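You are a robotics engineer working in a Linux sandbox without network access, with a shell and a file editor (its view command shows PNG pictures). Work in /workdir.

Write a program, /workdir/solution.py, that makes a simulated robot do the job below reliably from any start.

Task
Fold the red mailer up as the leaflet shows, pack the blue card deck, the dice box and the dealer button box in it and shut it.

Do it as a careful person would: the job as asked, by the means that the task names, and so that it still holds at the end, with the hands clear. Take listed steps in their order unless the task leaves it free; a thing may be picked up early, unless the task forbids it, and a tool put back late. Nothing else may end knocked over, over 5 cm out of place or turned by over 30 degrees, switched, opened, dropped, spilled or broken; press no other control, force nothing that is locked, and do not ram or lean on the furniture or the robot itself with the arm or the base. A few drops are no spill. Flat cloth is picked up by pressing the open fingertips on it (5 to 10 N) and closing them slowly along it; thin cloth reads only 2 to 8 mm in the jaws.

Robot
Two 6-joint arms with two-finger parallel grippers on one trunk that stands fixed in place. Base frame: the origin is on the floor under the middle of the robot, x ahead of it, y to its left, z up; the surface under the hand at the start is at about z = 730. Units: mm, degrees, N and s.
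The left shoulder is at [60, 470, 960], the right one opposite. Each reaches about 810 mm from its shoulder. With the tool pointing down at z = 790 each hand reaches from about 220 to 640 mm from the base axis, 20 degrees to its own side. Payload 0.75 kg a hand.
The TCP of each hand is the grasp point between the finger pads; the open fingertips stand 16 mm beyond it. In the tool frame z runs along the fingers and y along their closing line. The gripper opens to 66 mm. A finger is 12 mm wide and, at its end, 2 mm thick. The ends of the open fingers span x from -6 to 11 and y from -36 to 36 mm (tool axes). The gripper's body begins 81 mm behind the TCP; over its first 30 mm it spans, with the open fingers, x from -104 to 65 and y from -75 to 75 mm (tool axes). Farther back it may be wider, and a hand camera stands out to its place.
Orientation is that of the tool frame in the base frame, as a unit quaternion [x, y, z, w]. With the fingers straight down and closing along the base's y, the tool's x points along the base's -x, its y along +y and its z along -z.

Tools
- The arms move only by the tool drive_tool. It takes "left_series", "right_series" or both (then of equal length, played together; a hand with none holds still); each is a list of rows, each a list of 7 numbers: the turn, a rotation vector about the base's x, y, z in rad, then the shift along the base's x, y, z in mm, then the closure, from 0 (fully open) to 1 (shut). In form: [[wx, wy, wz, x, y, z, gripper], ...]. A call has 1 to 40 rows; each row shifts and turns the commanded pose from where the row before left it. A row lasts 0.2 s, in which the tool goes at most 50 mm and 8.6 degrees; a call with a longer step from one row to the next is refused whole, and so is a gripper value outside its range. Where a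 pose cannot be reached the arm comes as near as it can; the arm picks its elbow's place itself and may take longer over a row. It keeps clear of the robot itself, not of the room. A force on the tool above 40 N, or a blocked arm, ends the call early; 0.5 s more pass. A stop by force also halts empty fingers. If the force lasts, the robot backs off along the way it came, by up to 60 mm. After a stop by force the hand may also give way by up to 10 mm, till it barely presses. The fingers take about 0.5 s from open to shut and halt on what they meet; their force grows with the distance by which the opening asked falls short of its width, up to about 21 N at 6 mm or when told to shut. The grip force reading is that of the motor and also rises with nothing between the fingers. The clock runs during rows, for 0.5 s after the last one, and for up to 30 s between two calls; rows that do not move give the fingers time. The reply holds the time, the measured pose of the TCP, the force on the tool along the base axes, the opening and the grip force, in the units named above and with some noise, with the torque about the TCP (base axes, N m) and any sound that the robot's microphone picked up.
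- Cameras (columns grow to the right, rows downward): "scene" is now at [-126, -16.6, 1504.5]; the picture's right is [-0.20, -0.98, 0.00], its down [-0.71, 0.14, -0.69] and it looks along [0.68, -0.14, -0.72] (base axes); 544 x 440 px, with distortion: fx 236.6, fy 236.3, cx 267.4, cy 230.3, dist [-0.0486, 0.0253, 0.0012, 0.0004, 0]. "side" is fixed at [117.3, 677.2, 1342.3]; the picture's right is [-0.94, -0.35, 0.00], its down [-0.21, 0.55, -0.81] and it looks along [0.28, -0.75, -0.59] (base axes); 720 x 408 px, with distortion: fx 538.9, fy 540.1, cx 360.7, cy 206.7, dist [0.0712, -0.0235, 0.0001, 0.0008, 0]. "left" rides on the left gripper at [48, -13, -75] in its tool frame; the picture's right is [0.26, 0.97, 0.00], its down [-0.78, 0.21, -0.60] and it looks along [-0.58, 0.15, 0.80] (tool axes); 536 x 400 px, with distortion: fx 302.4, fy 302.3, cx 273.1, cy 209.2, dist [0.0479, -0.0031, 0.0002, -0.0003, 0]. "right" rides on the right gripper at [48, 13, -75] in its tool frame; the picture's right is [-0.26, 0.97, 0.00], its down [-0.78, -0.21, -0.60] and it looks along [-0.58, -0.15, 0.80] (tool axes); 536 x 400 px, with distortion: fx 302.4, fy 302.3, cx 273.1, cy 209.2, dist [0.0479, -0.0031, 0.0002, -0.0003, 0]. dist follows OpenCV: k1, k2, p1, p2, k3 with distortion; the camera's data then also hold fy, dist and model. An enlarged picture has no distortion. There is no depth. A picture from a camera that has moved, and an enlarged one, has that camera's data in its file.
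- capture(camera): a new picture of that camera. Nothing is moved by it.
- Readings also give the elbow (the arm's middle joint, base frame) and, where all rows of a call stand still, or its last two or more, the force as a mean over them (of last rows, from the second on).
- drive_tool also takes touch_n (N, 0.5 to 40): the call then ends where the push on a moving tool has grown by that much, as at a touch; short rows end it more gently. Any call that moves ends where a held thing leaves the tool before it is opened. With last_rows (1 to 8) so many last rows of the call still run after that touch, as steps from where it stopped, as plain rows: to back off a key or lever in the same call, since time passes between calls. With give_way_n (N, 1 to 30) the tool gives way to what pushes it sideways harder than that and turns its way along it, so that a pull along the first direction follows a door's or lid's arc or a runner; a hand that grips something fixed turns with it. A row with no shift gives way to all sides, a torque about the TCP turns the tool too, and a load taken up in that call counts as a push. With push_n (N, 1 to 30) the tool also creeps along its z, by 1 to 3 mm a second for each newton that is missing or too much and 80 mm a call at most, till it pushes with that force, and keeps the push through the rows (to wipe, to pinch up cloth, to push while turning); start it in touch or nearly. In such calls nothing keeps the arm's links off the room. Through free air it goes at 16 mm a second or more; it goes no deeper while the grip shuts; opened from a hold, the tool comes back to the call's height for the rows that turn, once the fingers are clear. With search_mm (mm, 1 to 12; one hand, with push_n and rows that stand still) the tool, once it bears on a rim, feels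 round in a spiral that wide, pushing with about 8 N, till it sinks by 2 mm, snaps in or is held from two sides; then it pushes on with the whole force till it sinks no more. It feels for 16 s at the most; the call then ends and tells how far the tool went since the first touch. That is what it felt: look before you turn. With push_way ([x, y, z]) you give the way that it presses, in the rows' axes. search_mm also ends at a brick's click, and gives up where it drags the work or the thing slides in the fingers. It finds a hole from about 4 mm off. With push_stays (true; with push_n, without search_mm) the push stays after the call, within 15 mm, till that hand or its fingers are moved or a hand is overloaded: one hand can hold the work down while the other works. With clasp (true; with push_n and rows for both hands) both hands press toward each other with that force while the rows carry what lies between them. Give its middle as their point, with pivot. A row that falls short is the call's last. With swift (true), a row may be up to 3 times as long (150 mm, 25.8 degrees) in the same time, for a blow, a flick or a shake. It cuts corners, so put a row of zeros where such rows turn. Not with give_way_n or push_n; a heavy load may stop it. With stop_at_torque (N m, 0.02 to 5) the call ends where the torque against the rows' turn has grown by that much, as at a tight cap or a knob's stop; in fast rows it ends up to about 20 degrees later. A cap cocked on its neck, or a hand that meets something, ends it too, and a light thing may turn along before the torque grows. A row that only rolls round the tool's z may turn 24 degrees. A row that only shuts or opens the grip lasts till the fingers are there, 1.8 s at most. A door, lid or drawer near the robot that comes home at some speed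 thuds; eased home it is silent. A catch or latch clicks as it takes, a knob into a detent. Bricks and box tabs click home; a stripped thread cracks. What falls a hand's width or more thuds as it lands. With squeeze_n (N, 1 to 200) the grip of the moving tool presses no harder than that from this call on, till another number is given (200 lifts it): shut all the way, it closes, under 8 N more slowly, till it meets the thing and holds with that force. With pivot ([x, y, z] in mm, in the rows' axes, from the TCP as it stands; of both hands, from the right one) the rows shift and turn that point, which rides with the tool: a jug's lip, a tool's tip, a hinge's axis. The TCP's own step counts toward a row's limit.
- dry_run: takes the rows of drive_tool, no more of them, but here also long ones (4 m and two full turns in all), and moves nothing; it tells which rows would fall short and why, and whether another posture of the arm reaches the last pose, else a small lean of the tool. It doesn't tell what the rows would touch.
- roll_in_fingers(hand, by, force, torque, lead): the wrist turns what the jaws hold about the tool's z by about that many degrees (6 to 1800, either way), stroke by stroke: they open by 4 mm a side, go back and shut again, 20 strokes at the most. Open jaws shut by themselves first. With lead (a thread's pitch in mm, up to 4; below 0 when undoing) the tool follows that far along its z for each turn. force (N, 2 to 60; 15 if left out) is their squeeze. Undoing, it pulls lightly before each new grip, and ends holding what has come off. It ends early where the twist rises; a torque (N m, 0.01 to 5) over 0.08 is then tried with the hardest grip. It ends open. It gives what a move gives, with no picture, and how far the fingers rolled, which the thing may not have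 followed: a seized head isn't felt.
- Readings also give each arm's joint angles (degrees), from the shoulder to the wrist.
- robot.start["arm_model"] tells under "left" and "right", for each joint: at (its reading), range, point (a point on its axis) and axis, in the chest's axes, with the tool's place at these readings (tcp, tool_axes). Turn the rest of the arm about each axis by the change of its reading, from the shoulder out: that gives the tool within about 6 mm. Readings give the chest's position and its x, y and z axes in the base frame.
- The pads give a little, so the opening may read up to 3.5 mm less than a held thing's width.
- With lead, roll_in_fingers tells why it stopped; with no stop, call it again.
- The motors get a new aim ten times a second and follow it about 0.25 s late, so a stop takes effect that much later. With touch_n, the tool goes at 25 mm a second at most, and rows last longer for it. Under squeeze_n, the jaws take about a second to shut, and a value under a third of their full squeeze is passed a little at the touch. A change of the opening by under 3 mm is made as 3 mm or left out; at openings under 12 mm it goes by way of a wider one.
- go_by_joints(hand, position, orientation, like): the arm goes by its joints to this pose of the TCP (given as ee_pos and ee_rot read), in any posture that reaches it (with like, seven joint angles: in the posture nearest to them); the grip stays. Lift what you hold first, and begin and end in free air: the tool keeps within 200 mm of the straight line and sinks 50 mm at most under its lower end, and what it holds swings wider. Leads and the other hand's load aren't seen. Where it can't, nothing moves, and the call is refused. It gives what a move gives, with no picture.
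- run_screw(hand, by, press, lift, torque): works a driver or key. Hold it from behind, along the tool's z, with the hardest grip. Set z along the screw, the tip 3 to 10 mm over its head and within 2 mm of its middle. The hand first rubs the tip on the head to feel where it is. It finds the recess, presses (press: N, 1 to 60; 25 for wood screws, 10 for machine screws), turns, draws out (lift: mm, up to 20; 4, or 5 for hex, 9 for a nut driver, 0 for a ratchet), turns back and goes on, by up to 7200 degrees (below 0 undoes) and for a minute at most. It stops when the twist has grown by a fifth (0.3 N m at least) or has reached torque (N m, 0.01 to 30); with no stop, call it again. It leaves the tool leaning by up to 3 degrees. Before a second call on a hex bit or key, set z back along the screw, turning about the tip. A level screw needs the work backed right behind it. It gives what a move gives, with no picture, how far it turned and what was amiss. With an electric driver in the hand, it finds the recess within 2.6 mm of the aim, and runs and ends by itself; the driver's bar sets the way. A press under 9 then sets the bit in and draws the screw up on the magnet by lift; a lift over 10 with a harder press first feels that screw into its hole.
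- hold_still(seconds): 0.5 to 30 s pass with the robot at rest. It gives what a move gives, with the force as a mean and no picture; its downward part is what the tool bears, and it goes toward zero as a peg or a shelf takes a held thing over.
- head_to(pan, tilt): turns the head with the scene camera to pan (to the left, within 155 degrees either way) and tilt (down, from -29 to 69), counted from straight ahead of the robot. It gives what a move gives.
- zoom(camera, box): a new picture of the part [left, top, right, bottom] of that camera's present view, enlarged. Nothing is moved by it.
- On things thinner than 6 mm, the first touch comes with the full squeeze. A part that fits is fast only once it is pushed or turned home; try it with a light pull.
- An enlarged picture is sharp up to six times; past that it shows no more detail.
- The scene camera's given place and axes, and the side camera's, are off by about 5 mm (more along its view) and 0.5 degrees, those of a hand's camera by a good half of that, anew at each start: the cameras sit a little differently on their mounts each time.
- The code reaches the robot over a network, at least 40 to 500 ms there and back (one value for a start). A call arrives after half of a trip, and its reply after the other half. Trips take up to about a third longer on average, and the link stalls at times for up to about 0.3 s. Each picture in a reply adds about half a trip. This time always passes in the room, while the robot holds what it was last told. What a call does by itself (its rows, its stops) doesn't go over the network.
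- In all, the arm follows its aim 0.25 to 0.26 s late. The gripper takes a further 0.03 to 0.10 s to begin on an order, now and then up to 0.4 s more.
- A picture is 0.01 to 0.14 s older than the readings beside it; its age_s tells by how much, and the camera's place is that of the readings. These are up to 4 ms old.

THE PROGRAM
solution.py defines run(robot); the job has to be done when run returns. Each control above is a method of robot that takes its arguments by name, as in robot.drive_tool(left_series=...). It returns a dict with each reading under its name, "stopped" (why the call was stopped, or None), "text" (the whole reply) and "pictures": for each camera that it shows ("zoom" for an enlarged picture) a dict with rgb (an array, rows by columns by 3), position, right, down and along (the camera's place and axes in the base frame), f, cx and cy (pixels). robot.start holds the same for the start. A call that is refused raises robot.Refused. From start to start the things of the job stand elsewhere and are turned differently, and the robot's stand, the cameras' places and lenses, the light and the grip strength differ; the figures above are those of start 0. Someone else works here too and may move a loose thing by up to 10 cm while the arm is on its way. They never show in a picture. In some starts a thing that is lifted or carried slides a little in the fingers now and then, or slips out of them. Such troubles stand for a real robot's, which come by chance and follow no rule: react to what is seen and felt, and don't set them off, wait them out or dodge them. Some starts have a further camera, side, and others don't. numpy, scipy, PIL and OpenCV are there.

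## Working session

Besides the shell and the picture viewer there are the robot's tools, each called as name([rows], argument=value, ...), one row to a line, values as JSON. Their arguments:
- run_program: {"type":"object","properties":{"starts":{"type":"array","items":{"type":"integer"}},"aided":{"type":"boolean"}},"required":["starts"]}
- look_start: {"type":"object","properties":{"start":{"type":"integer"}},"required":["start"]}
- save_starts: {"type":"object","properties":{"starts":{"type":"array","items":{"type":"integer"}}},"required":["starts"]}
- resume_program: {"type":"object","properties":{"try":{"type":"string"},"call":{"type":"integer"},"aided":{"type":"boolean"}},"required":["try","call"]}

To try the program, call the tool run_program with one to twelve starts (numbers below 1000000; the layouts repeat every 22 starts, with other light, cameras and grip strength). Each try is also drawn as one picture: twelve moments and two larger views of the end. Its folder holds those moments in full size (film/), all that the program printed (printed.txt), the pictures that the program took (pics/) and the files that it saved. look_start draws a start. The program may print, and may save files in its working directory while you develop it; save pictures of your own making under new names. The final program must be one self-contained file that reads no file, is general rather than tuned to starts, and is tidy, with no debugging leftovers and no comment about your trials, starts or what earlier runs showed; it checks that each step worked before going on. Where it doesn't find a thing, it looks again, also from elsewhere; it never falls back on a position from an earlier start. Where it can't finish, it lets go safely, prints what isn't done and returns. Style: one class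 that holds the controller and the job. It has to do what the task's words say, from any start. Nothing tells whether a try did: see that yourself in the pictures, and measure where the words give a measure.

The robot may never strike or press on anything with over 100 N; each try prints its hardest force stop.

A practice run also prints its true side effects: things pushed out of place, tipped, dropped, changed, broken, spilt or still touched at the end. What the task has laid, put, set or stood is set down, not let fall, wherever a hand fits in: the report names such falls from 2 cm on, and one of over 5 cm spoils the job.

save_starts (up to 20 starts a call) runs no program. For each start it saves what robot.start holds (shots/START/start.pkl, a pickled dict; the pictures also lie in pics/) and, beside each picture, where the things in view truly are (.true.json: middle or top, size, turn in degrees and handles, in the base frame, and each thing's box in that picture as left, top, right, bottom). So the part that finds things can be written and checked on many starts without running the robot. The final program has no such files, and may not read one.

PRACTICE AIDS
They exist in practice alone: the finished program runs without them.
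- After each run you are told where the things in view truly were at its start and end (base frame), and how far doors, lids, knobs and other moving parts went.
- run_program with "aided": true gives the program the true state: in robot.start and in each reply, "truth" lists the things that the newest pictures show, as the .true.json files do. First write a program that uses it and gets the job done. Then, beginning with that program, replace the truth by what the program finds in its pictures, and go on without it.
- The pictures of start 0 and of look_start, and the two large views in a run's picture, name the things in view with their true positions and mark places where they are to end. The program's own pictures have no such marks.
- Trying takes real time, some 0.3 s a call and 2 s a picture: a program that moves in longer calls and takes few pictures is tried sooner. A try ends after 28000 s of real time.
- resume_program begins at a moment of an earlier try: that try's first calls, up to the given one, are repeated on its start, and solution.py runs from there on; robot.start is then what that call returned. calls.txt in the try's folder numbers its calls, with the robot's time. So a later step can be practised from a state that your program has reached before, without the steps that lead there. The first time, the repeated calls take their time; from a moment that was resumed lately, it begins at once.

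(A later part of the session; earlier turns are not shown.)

View /tmp/a.png

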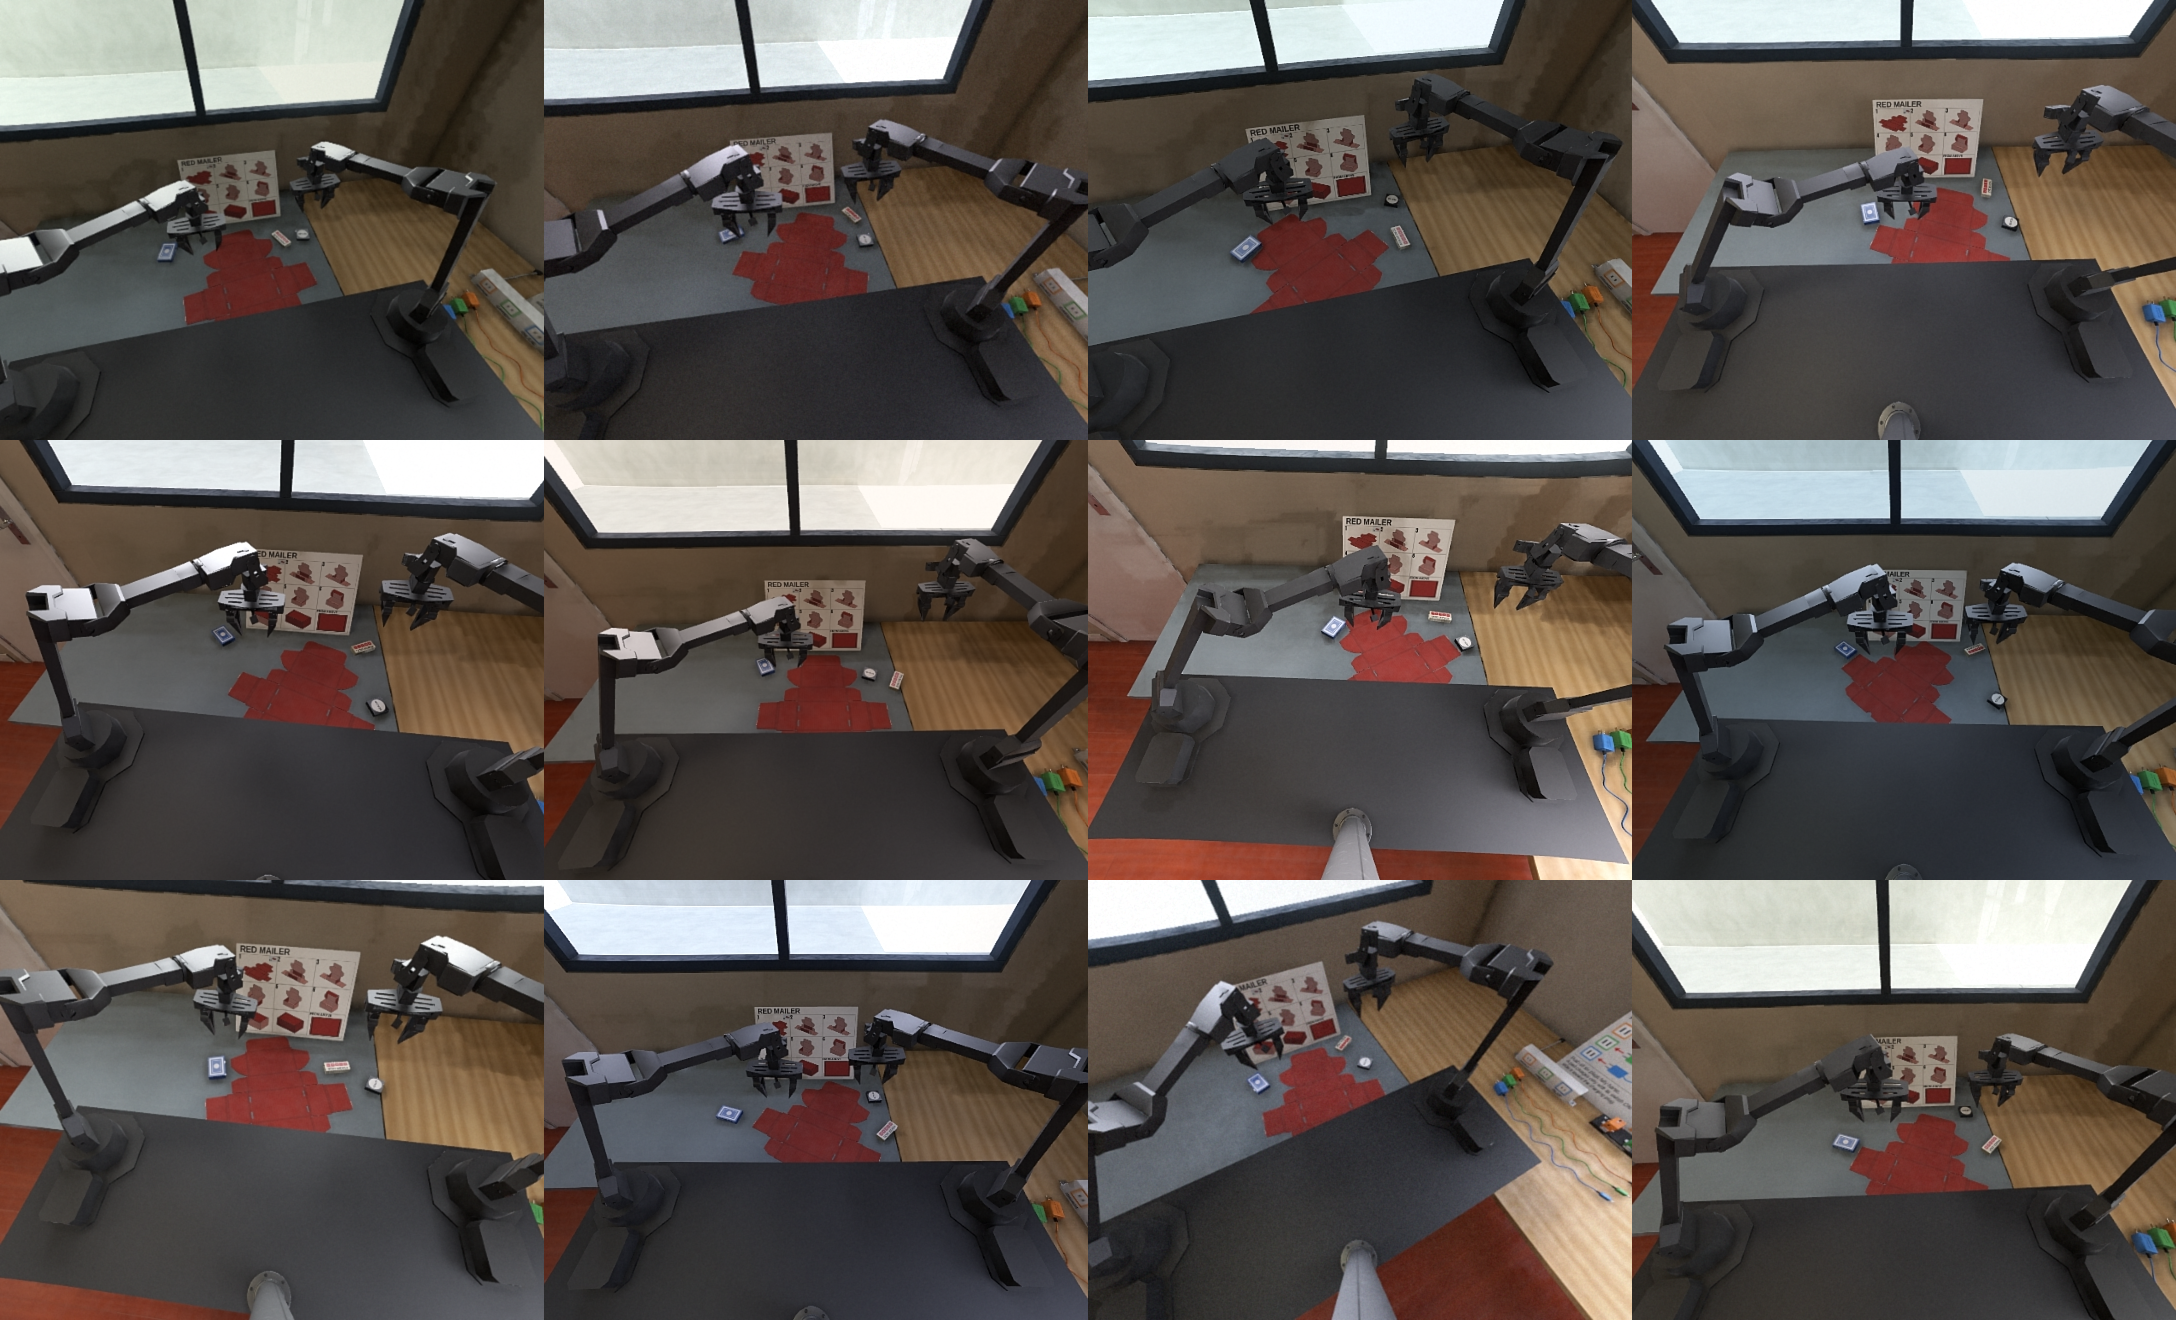

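```bash
cd /workdir; cat > /tmp/geo.py <<'E'
import json,glob,numpy as np
acc={}
for s in range(20):
    th={}
    for f in glob.glob(f'shots/{s}/pics/*.true.json'):
        for t in json.load(open(f))['things']: th[t['name']]=t
    m=th['red mailer']; c=np.array(m['centre'])
    a=th['red mailer left outer wall']['axis']
    yaw=np.radians(m['yaw']+90)
    # refine with far points
    far=[t for n,t in th.items() if n.endswith('inner wall')]
    d=[ (np.array(t['handles'][0])-c)[:2]*(1 if 'left' in t['name'] else -1) for t in far]
    d=np.sum(d,0); yaw=np.arctan2(d[1],d[0])-np.pi/2
    R=np.array([[np.cos(yaw),np.sin(yaw),0],[-np.sin(yaw),np.cos(yaw),0],[0,0,1]])
    for n,t in th.items():
        if 'pivot' in t:
            acc.setdefault(n,[]).append(np.r_[R@(np.array(t['centre'])-c),R@(np.array(t['pivot'])-c),R@np.array(t['axis']),R@(np.array(t['handles'][0])-c) if 'handles' in t else [0,0,0], t['shut_open']])
for n in sorted(acc):
    print(f'{n:32s}',len(acc[n]),np.round(np.mean(acc[n],0),1).tolist())
E
python3 /tmp/geo.py
cat > solution.py <<'E'
import numpy as np
from PIL import Image
def run(robot):
    s=robot.start
    r=robot.drive_tool(left_series=[[0,0,0,0,30,5,0]]*8,right_series=[[0,0,0,0,-15,5,0]]*8)
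    print(r['text']); print(r.keys(), list(r['pictures']))
    r=robot.head_to(pan=0,tilt=45)
    print(r['text']); print(r.keys(), list(r['pictures']))
    r=robot.capture(camera='scene')
    print(r['text']); print(r.keys(), list(r['pictures']))
    r=robot.zoom(camera='scene',box=[215,150,345,240])
    print(r['text']); print({k:(v.shape if hasattr(v,'shape') else v) for k,v in r['pictures']['zoom'].items()})
    r=robot.zoom(camera='side',box=[10,10,290,270])
    r=robot.zoom(camera='side',box=[220,150,490,350])
    r=robot.zoom(camera='scene',box=[200,220,380,350])
    r=robot.zoom(camera='side',box=[60,80,160,160])
    r=robot.zoom(camera='side',box=[110,40,230,130])
    r=robot.zoom(camera='side',box=[100,100,250,210])
    r=robot.zoom(camera='side',box=[120,150,240,240])
E
```

```text
red mailer back wall             19 [93.3, 0.0, 0.0, 59.1, -0.0, 0.0, -0.0, -1.0, 0.0, 0.0, 0.0, 0.0, 90.0, 0.0]
red mailer front wall            10 [-92.5, -0.1, 0.0, -58.8, -0.1, 0.0, 0.0, 1.0, 0.0, 0.0, 0.0, 0.0, 90.0, 0.0]
red mailer left back ear         17 [91.8, 121.3, 0.0, 93.7, 94.8, 0.0, 1.0, 0.0, 0.0, 87.8, 141.9, 0.0, 90.0, 0.0]
red mailer left front ear        16 [-91.5, 121.4, 0.0, -93.7, 94.9, 0.0, 1.0, -0.0, 0.0, -87.7, 141.8, 0.0, 90.0, 0.0]
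red mailer left inner wall       17 [0.0, 206.5, 0.0, 0.1, 173.1, 0.0, 1.0, 0.0, 0.0, 0.2, 232.3, 0.0, 90.0, 0.0]
red mailer left lid wing         13 [184.7, 112.4, 0.0, 182.9, 87.1, 0.0, 1.0, -0.0, 0.0, 196.3, 138.1, 0.0, 90.0, 0.0]
red mailer left outer wall       20 [0.0, 132.4, 0.0, 0.2, 98.2, 0.0, 1.0, -0.0, 0.0, 0.0, 0.0, 0.0, 90.0, 0.0]
red mailer left wall top         19 [0.2, 169.7, 0.0, 0.0, 166.2, 0.0, 1.0, -0.0, 0.0, 0.0, 0.0, 0.0, 90.0, 0.0]
red mailer lid                   12 [184.7, -0.2, 0.0, 127.1, 0.1, 0.0, -0.0, -1.0, 0.0, 0.0, 0.0, 0.0, 90.0, 0.0]
red mailer right back ear        16 [91.7, -121.4, 0.0, 93.9, -94.9, 0.0, -1.0, 0.0, 0.0, 87.9, -141.9, 0.0, 90.0, 0.0]
red mailer right front ear       1 [-91.8, -121.3, 0.0, -93.6, -95.5, 0.0, -1.0, 0.0, 0.0, -87.4, -142.3, 0.0, 90.0, 0.0]
red mailer right inner wall      14 [0.3, -206.8, 0.0, 0.1, -173.2, 0.0, -1.0, 0.0, 0.0, 0.2, -232.5, 0.0, 90.0, 0.0]
red mailer right lid wing        15 [184.8, -112.3, 0.0, 182.9, -86.9, 0.0, -1.0, 0.0, 0.0, 196.5, -138.2, 0.0, 90.0, 0.0]
red mailer right outer wall      15 [0.2, -132.7, 0.0, -0.0, -98.4, 0.0, -1.0, 0.0, 0.0, 0.0, 0.0, 0.0, 90.0, 0.0]
red mailer right wall top        14 [0.1, -170.0, 0.0, 0.2, -166.4, 0.0, -1.0, 0.0, 0.0, 0.0, 0.0, 0.0, 90.0, 0.0]
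red mailer tuck flap             2 [272.1, -0.2, 0.0, 241.5, -0.4, 0.0, -0.0, -1.0, 0.0, 295.0, -0.2, 0.0, 90.0, 0.0]
```

run_program(starts=[0], aided=true)

```text
start 0: the program ran to its end; ended at 9 s after 11 calls; force stops 0; side effects: none; picture: runs/002_start0/film.png
truly, at the start (base frame, mm): red mailer middle [312.0, -46.0, 731.0], turned -83.0 degrees; blue card deck middle [551.0, 270.0, 739.0], turned -101.0 degrees; red mailer inside top [316.0, -45.0, 733.0], turned -83.0 degrees; dice box middle [527.0, -207.0, 739.0], turned 27.0 degrees; dealer button box middle [532.0, -305.0, 738.0], turned 78.0 degrees; red mailer left back ear middle [388.0, 86.0, 731.0], turned to 0.0 degrees (shut 90.0, open 0.0); red mailer left outer wall middle [295.0, 86.0, 731.0], turned to -0.0 degrees (shut 90.0, open 0.0); red mailer left wall top middle [291.0, 123.0, 731.0], turned to 0.0 degrees (shut 90.0, open 0.0); red mailer left inner wall middle [286.0, 159.0, 731.0], turned to 0.0 degrees (shut 90.0, open 0.0); red mailer back wall middle [404.0, -34.0, 731.0], turned to -0.0 degrees (shut 90.0, open 0.0); red mailer left front ear middle [206.0, 63.0, 731.0], turned to -0.0 degrees (shut 90.0, open 0.0); red mailer left lid wing middle [481.0, 89.0, 731.0], turned to 0.0 degrees (shut 90.0, open 0.0); red mailer right inner wall middle [338.0, -251.0, 731.0], turned to 0.0 degrees (shut 90.0, open 0.0); red mailer right wall top middle [333.0, -214.0, 731.0], turned to 0.0 degrees (shut 90.0, open 0.0); red mailer right back ear middle [418.0, -154.0, 731.0], turned to 0.0 degrees (shut 90.0, open 0.0); red mailer right outer wall middle [329.0, -177.0, 731.0], turned to -0.0 degrees (shut 90.0, open 0.0)
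truly, at the end (base frame, mm): red mailer middle [312.0, -46.0, 731.0], turned -83.0 degrees; blue card deck middle [551.0, 270.0, 739.0], turned -101.0 degrees; red mailer inside top [316.0, -45.0, 733.0], turned -83.0 degrees; dice box middle [527.0, -207.0, 739.0], turned 27.0 degrees; dealer button box middle [532.0, -305.0, 738.0], turned 78.0 degrees; red mailer left inner wall middle [286.0, 159.0, 731.0], turned to 0.0 degrees (shut 90.0, open 0.0); red mailer right inner wall middle [338.0, -251.0, 731.0], turned to 0.0 degrees (shut 90.0, open 0.0); red mailer left wall top middle [291.0, 123.0, 731.0], turned to 0.0 degrees (shut 90.0, open 0.0); red mailer right wall top middle [333.0, -214.0, 731.0], turned to 0.0 degrees (shut 90.0, open 0.0); red mailer left back ear middle [388.0, 86.0, 731.0], turned to 0.0 degrees (shut 90.0, open 0.0); red mailer left outer wall middle [295.0, 86.0, 731.0], turned to -0.0 degrees (shut 90.0, open 0.0); red mailer right back ear middle [418.0, -154.0, 731.0], turned to 0.0 degrees (shut 90.0, open 0.0); red mailer right outer wall middle [329.0, -177.0, 731.0], turned to -0.0 degrees (shut 90.0, open 0.0); red mailer left lid wing middle [481.0, 89.0, 731.0], turned to 0.0 degrees (shut 90.0, open 0.0); red mailer left front ear middle [206.0, 63.0, 731.0], turned to -0.0 degrees (shut 90.0, open 0.0); red mailer right lid wing middle [509.0, -134.0, 731.0], turned to 0.0 degrees (shut 90.0, open 0.0)
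truly, parts that move: red mailer left back ear turns from 90 (shut) to 0 (open) degrees: 0 at the start, 0 to 0 on the way, 0 at the end; red mailer left outer wall turns from 90 (shut) to 0 (open) degrees: -0 at the start, -0 to -0 on the way, -0 at the end; red mailer left wall top turns from 90 (shut) to 0 (open) degrees: 0 at the start, 0 to 0 on the way, 0 at the end; red mailer left inner wall turns from 90 (shut) to 0 (open) degrees: 0 at the start, 0 to 0 on the way, 0 at the end; red mailer back wall turns from 90 (shut) to 0 (open) degrees: -0 at the start, -0 to -0 on the way, -0 at the end; red mailer left front ear turns from 90 (shut) to 0 (open) degrees: -0 at the start, -0 to -0 on the way, -0 at the end; red mailer left lid wing turns from 90 (shut) to 0 (open) degrees: 0 at the start, 0 to 0 on the way, 0 at the end; red mailer right inner wall turns from 90 (shut) to 0 (open) degrees: 0 at the start, 0 to 0 on the way, 0 at the end
, 1263.8]
right_ee_pos: [433.3, -398.6, 1032.6]
right_ee_rot: [-0.001, 1.0, 0.0, -0.012]
right_wrist_force: [8.5, 3.0, 1.1]
right_wrist_torque: [0.02, -0.07, -0.1]
right_gripper_width: 66.0
right_grasp_force: 0.1
right_joint angles: [10.8, 5.0, 0.0, 89.0, 0.2, 87.4, 10.6]
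right_elbow: [144.1, -454.0, 1253.9]
left joints allow a turn about the tool's z of: [200.0, -140.0]
right joints allow a turn about the tool's z of: [160.0, -180.0]
chest position: [0.1, -0.1, 960.1]
chest axes: [[1.0, 0.0, 0.0], [0.0, 1.0, 0.0], [0.0, 0.0, 1.0]]
head pan, tilt: [-11.6, 46.4]
dict_keys(['stopped', 'text', 'clock', 'left_ee_pos', 'left_ee_rot', 'left_wrist_force', 'left_wrist_torque', 'left_gripper_width', 'left_grasp_force', 'left_joint angles', 'left_elbow', 'right_ee_pos', 'right_ee_rot', 'right_wrist_force', 'right_wrist_torque', 'right_gripper_width', 'right_grasp_force', 'right_joint angles', 'right_elbow', "left joints allow a turn about the tool's z of", "right joints allow a turn about the tool's z of", 'chest position', 'chest axes', 'head pan, tilt', 'truth', 'pictures']) []
clock: 3.8
left_ee_pos: [346.2, 318.0, 1017.6]
left_ee_rot: [0.001, 1.0, 0.004, -0.009]
left_wrist_force: [7.1, -4.5, 0.9]
left_wrist_torque: [0.03, -0.13, 0.08]
left_gripper_width: 66.0
left_grasp_force: 0.1
left_joint angles: [28.0, -5.3, 0.0, 104.3, 0.1, 82.2, 27.8]
left_elbow: [88.1, 454.9, 1263.8]
right_ee_pos: [433.0, -398.8, 1032.6]
right_ee_rot: [-0.001, 1.0, 0.0, -0.012]
right_wrist_force: [8.3, 2.9, 0.8]
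right_wrist_torque: [0.01, -0.07, -0.05]
right_gripper_width: 66.0
right_grasp_force: 0.0
right_joint angles: [10.7, 5.0, 0.0, 89.0, 0.2, 87.4, 10.6]
right_elbow: [144.1, -454.0, 1253.9]
chest position: [0.1, -0.1, 960.1]
chest axes: [[1.0, 0.0, 0.0], [0.0, 1.0, 0.0], [0.0, 0.0, 1.0]]
head pan, tilt: [-0.1, 45.0]
dict_keys(['stopped', 'text', 'clock', 'left_ee_pos', 'left_ee_rot', 'left_wrist_force', 'left_wrist_torque', 'left_gripper_width', 'left_grasp_force', 'left_joint angles', 'left_elbow', 'right_ee_pos', 'right_ee_rot', 'right_wrist_force', 'right_wrist_torque', 'right_gripper_width', 'right_grasp_force', 'right_joint angles', 'right_elbow', 'chest position', 'chest axes', 'head pan, tilt', 'truth', 'pictures']) []
taken
dict_keys(['stopped', 'text', 'taken', 'truth', 'pictures']) ['scene']
4.15 times; it has an f, cx and cy of its own
{'position': (3,), 'right': (3,), 'down': (3,), 'along': (3,), 'f': 981.0, 'cx': 219.0, 'cy': 369.1, 'age_s': 0.051, 'rgb': (442, 544, 3)}
```

```bash
cd /workdir; ls runs/002_start0 runs/002_start0/pics; cat runs/002_start0/calls.txt; python3 -c "
from PIL import Image
import glob
fs=sorted(glob.glob('runs/002_start0/pics/*zoom*.png'))
print(fs,[Image.open(f).size for f in fs])
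W=Image.new('RGB',(2160,1400))
for i,f in enumerate(fs[:6]):
    W.paste(Image.open(f),((i%3)*720,(i//3)*700))
W.save('/tmp/a.png')
"
```

```text
runs/002_start0:
calls.txt
film
film.png
pics
printed.txt
solution.py

runs/002_start0/pics:
000_left.json
000_left.png
000_right.json
000_right.png
000_scene.json
000_scene.png
000_side.json
000_side.png
003_scene.json
003_scene.png
004_zoom.json
004_zoom.png
005_zoom.json
005_zoom.png
006_zoom.json
006_zoom.png
007_zoom.json
007_zoom.png
008_zoom.json
008_zoom.png
009_zoom.json
009_zoom.png
010_zoom.json
010_zoom.png
011_zoom.json
011_zoom.png
1 2.4 s drive_tool
2 3.8 s head_to
3 4.2 s capture
4 4.7 s zoom
5 5.3 s zoom
6 5.8 s zoom
7 6.3 s zoom
8 6.8 s zoom
9 7.4 s zoom
10 7.9 s zoom
11 8.4 s zoom
['runs/002_start0/pics/004_zoom.png', 'runs/002_start0/pics/005_zoom.png', 'runs/002_start0/pics/006_zoom.png', 'runs/002_start0/pics/007_zoom.png', 'runs/002_start0/pics/008_zoom.png', 'runs/002_start0/pics/009_zoom.png', 'runs/002_start0/pics/010_zoom.png', 'runs/002_start0/pics/011_zoom.png'] [(544, 442), (720, 411), (720, 411), (544, 442), (720, 411), (720, 411), (720, 411), (720, 411)]
```

View /tmp/a.png

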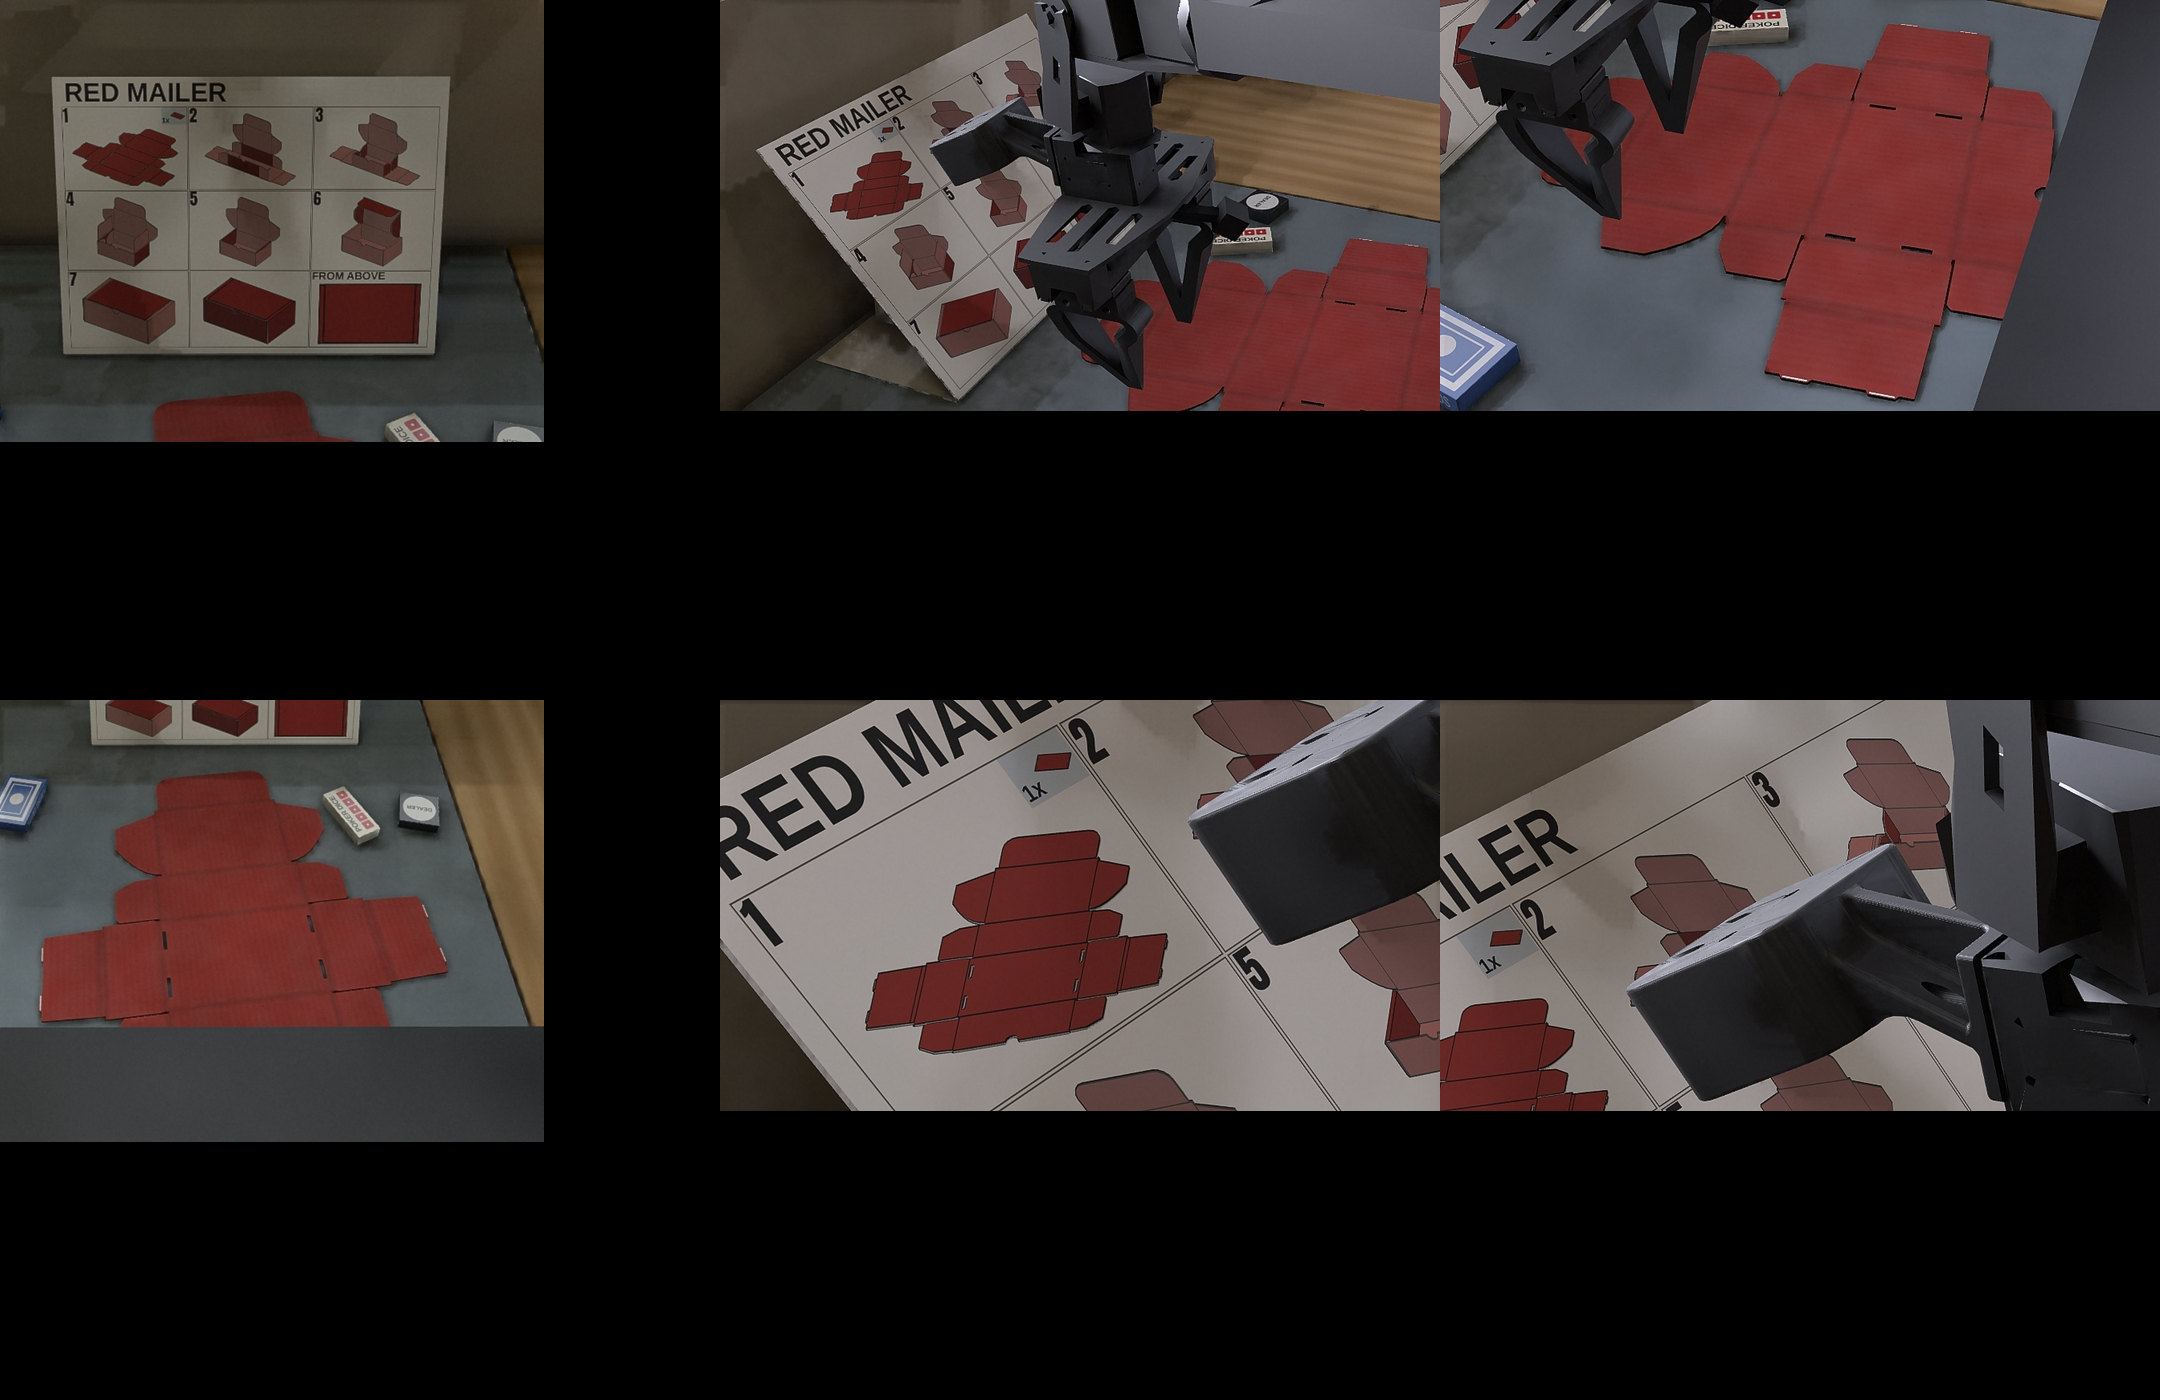

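```bash
cd /workdir; pip list 2>/dev/null | head -40; which gcc g++ cc; 
cat > solution.py <<'E'
import numpy as np
from scipy.spatial.transform import Rotation as Rot
def show(r,h='right'):
    print(r['clock'],r[h+'_ee_pos'],np.round(Rot.from_quat(r[h+'_ee_rot']).as_matrix()[:,2],3),r[h+'_wrist_force'],r[h+'_gripper_width'],r[h+'_joint angles'],r['stopped'])
def run(robot):
    s=robot.start
    show(s)
    r=robot.drive_tool(left_series=[[0,0,0,-5,30,5,0]]*10); show(r)
    for k in range(3):
        r=robot.drive_tool(right_series=[[0,0,0,0,0,0,0]]*2); show(r)
    for k in range(6):
        r=robot.drive_tool(right_series=[[0,0,0,1,0,0,0]]); show(r)
    for k in range(6):
        r=robot.drive_tool(right_series=[[0,0,0,0,0,-1,0]]); show(r)
    r=robot.drive_tool(right_series=[[0,0,0,0,30,-15,0]]*10); show(r)
    r=robot.head_to(pan=0,tilt=50)
    robot.capture(camera='right')
    def z(cam):
        p=robot.capture(camera=cam)['pictures'][cam]
        d=np.array(r['right_ee_pos'])+[0,0,70]-p['position']
        x=p['cx']+p['f']*d@p['right']/(d@p['along']); y=p['cy']+p['f']*d@p['down']/(d@p['along'])
        w=p['f']*150/(d@p['along'])
        robot.zoom(camera=cam,box=[x-w,y-w*.7,x+w,y+w*.7])
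    z('side'); z('scene')
    r=robot.drive_tool(right_series=[[0,0,0,0,0,0,1]]*4); show(r)
    robot.capture(camera='right')
    z('side'); z('scene')
    r=robot.drive_tool(right_series=[[0,0,np.pi/24,0,0,0,1]]*12); show(r)
    z('side'); z('scene')
    r=robot.drive_tool(right_series=[[0,0,0,0,0,0,0]]*4); show(r)
    z('side'); z('scene')
    r=robot.drive_tool(right_series=[[0,0,-np.pi/24,0,0,0,1]]*12); show(r)
    r=robot.drive_tool(right_series=[[0,0,0,-10,0,-8,1]]*10); show(r)
    r=robot.drive_tool(right_series=[[0,0,0,0,0,-4,1]]*10,touch_n=5); show(r); print(r['text'])
    for k in range(6):
        r=robot.drive_tool(right_series=[[0,0,0,0,0,-2,1]]+[[0,0,0,0,0,0,1]]*2); show(r)
    z('side'); z('scene')
    robot.capture(camera='right')
    r=robot.dry_run(right_series=[[0,0,0,0,0,50,1],[0,0,0,-300,0,0,1],[0,0,0,600,0,0,1]]); print(r)
    r=robot.drive_tool(right_series=[[0,0,0,0,0,10,1]]*10); show(r)
E
```

```text
which: no gcc in (/usr/local/sbin:/usr/local/bin:/usr/sbin:/usr/bin:/sbin:/bin)
which: no g++ in (/usr/local/sbin:/usr/local/bin:/usr/sbin:/usr/bin:/sbin:/bin)
which: no cc in (/usr/local/sbin:/usr/local/bin:/usr/sbin:/usr/bin:/sbin:/bin)
```

run_program(starts=[0], aided=true)

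```text
start 0: the program ran to its end; ended at 64 s after 55 calls; force stops 0; side effects: none; picture: runs/003_start0/film.png
truly, at the start (base frame, mm): red mailer middle [312.0, -46.0, 731.0], turned -83.0 degrees; blue card deck middle [551.0, 270.0, 739.0], turned -101.0 degrees; red mailer inside top [316.0, -45.0, 733.0], turned -83.0 degrees; dice box middle [527.0, -207.0, 739.0], turned 27.0 degrees; dealer button box middle [532.0, -305.0, 738.0], turned 78.0 degrees; red mailer left back ear middle [388.0, 86.0, 731.0], turned to 0.0 degrees (shut 90.0, open 0.0); red mailer left outer wall middle [295.0, 86.0, 731.0], turned to -0.0 degrees (shut 90.0, open 0.0); red mailer left wall top middle [291.0, 123.0, 731.0], turned to 0.0 degrees (shut 90.0, open 0.0); red mailer left inner wall middle [286.0, 159.0, 731.0], turned to 0.0 degrees (shut 90.0, open 0.0); red mailer back wall middle [404.0, -34.0, 731.0], turned to -0.0 degrees (shut 90.0, open 0.0); red mailer left front ear middle [206.0, 63.0, 731.0], turned to -0.0 degrees (shut 90.0, open 0.0); red mailer left lid wing middle [481.0, 89.0, 731.0], turned to 0.0 degrees (shut 90.0, open 0.0); red mailer right inner wall middle [338.0, -251.0, 731.0], turned to 0.0 degrees (shut 90.0, open 0.0); red mailer right wall top middle [333.0, -214.0, 731.0], turned to 0.0 degrees (shut 90.0, open 0.0); red mailer right back ear middle [418.0, -154.0, 731.0], turned to 0.0 degrees (shut 90.0, open 0.0); red mailer right outer wall middle [329.0, -177.0, 731.0], turned to -0.0 degrees (shut 90.0, open 0.0)
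truly, at the end (base frame, mm): red mailer middle [312.0, -46.0, 731.0], turned -83.0 degrees; blue card deck middle [551.0, 270.0, 739.0], turned -101.0 degrees; red mailer inside top [316.0, -45.0, 733.0], turned -83.0 degrees; dice box middle [527.0, -207.0, 739.0], turned 27.0 degrees; dealer button box middle [532.0, -305.0, 738.0], turned 78.0 degrees; red mailer back wall middle [405.0, -34.0, 732.0], turned to 0.0 degrees (shut 90.0, open 0.0); red mailer left outer wall middle [295.0, 86.0, 732.0], turned to 0.0 degrees (shut 90.0, open 0.0); red mailer left back ear middle [388.0, 86.0, 732.0], turned to 0.0 degrees (shut 90.0, open 0.0); red mailer front wall middle [220.0, -57.0, 732.0], turned to 0.0 degrees (shut 90.0, open 0.0); red mailer left wall top middle [291.0, 123.0, 732.0], turned to -0.0 degrees (shut 90.0, open 0.0); red mailer left front ear middle [206.0, 63.0, 732.0], turned to 0.0 degrees (shut 90.0, open 0.0); red mailer lid middle [495.0, -22.0, 732.0], turned to -0.0 degrees (shut 90.0, open 0.0); red mailer right outer wall middle [329.0, -177.0, 732.0], turned to 0.0 degrees (shut 90.0, open 0.0); red mailer right back ear middle [418.0, -154.0, 732.0], turned to 0.0 degrees (shut 90.0, open 0.0); red mailer left inner wall middle [286.0, 159.0, 732.0], turned to -0.0 degrees (shut 90.0, open 0.0); red mailer left lid wing middle [481.0, 89.0, 732.0], turned to 0.0 degrees (shut 90.0, open 0.0)
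truly, parts that move: red mailer left back ear turns from 90 (shut) to 0 (open) degrees: 0 at the start, 0 to 0 on the way, 0 at the end; red mailer left outer wall turns from 90 (shut) to 0 (open) degrees: -0 at the start, -0 to -0 on the way, 0 at the end; red mailer left wall top turns from 90 (shut) to 0 (open) degrees: 0 at the start, 0 to 0 on the way, -0 at the end; red mailer left inner wall turns from 90 (shut) to 0 (open) degrees: 0 at the start, 0 to 0 on the way, -0 at the end; red mailer back wall turns from 90 (shut) to 0 (open) degrees: -0 at the start, -0 to -0 on the way, 0 at the end; red mailer left front ear turns from 90 (shut) to 0 (open) degrees: -0 at the start, -0 to -0 on the way, 0 at the end; red mailer left lid wing turns from 90 (shut) to 0 (open) degrees: 0 at the start, 0 to 0 on the way, 0 at the end; red mailer right inner wall turns from 90 (shut) to 0 (open) degrees: 0 at the start, 0 to 0 on the way, 0 at the end
': 'dealer button box', 'centre': [532.0, -305.0, 738.0], 'size': [54.0, 54.0, 17.0], 'yaw': 78.0, 'tilt': 0, 'foot_top_z': [730.0, 747.0]}, {'name': 'red mailer back wall', 'centre': [405.0, -34.0, 731.0], 'moves': 'turns', 'axis': [0.13, -0.99, 0.0], 'pivot': [371.0, -38.0, 731.0], 'now': 0.0, 'shut_open': [90.0, 0.0]}, {'name': 'red mailer left outer wall', 'centre': [296.0, 86.0, 731.0], 'moves': 'turns', 'axis': [0.99, 0.13, 0.0], 'pivot': [300.0, 52.0, 731.0], 'now': 0.0, 'shut_open': [90.0, 0.0]}, {'name': 'red mailer left back ear', 'centre': [388.0, 87.0, 731.0], 'handles': [[381.0, 107.0, 732.0]], 'moves': 'turns', 'axis': [0.99, 0.13, 0.0], 'pivot': [393.0, 61.0, 731.0], 'now': 0.0, 'shut_open': [90.0, 0.0]}, {'name': 'red mailer front wall', 'centre': [220.0, -57.0, 732.0], 'moves': 'turns', 'axis': [-0.13, 0.99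, 0.0], 'pivot': [254.0, -53.0, 731.0], 'now': 0.0, 'shut_open': [90.0, 0.0]}, {'name': 'red mailer left wall top', 'centre': [291.0, 123.0, 732.0], 'moves': 'turns', 'axis': [0.99, 0.13, 0.0], 'pivot': [291.0, 120.0, 732.0], 'now': -0.0, 'shut_open': [90.0, 0.0]}, {'name': 'red mailer left front ear', 'centre': [206.0, 64.0, 732.0], 'handles': [[207.0, 85.0, 732.0]], 'moves': 'turns', 'axis': [0.99, 0.13, 0.0], 'pivot': [207.0, 37.0, 732.0], 'now': 0.0, 'shut_open': [90.0, 0.0]}, {'name': 'red mailer lid', 'centre': [495.0, -22.0, 732.0], 'moves': 'turns', 'axis': [0.13, -0.99, 0.0], 'pivot': [438.0, -29.0, 732.0], 'now': -0.0, 'shut_open': [90.0, 0.0]}, {'name': 'red mailer left inner wall', 'centre': [286.0, 160.0, 732.0], 'handles': [[283.0, 185.0, 732.0]], 'moves': 'turns', 'axis': [0.99, 0.13, 0.0], 'pivot': [291.0, 126.0, 732.0], 'now': -0.0, 'shut_open': [90.0, 0.0]}, {'name': 'red mailer right back ear', 'centre': [418.0, -154.0, 732.0], 'handles': [[417.0, -175.0, 732.0]], 'moves': 'turns', 'axis': [-0.99, -0.13, 0.0], 'pivot': [417.0, -128.0, 731.0], 'now': 0.0, 'shut_open': [90.0, 0.0]}, {'name': 'red mailer right outer wall', 'centre': [329.0, -177.0, 731.0], 'moves': 'turns', 'axis': [-0.99, -0.13, 0.0], 'pivot': [325.0, -143.0, 731.0], 'now': 0.0, 'shut_open': [90.0, 0.0]}, {'name': 'red mailer left lid wing', 'centre': [481.0, 89.0, 731.0], 'handles': [[490.0, 116.0, 731.0]], 'moves': 'turns', 'axis': [0.99, 0.13, 0.0], 'pivot': [483.0, 64.0, 731.0], 'now': 0.0, 'shut_open': [90.0, 0.0]}], 'pictures': {}}
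63.5 [331.9, -15.6, 823.7] [-0.026 -0.042 -0.999] [-0.1, 1.2, -5.0] 0.0 [59.1, 46.0, 0.0, 63.9, 0.0, 72.9, 58.8] None
```

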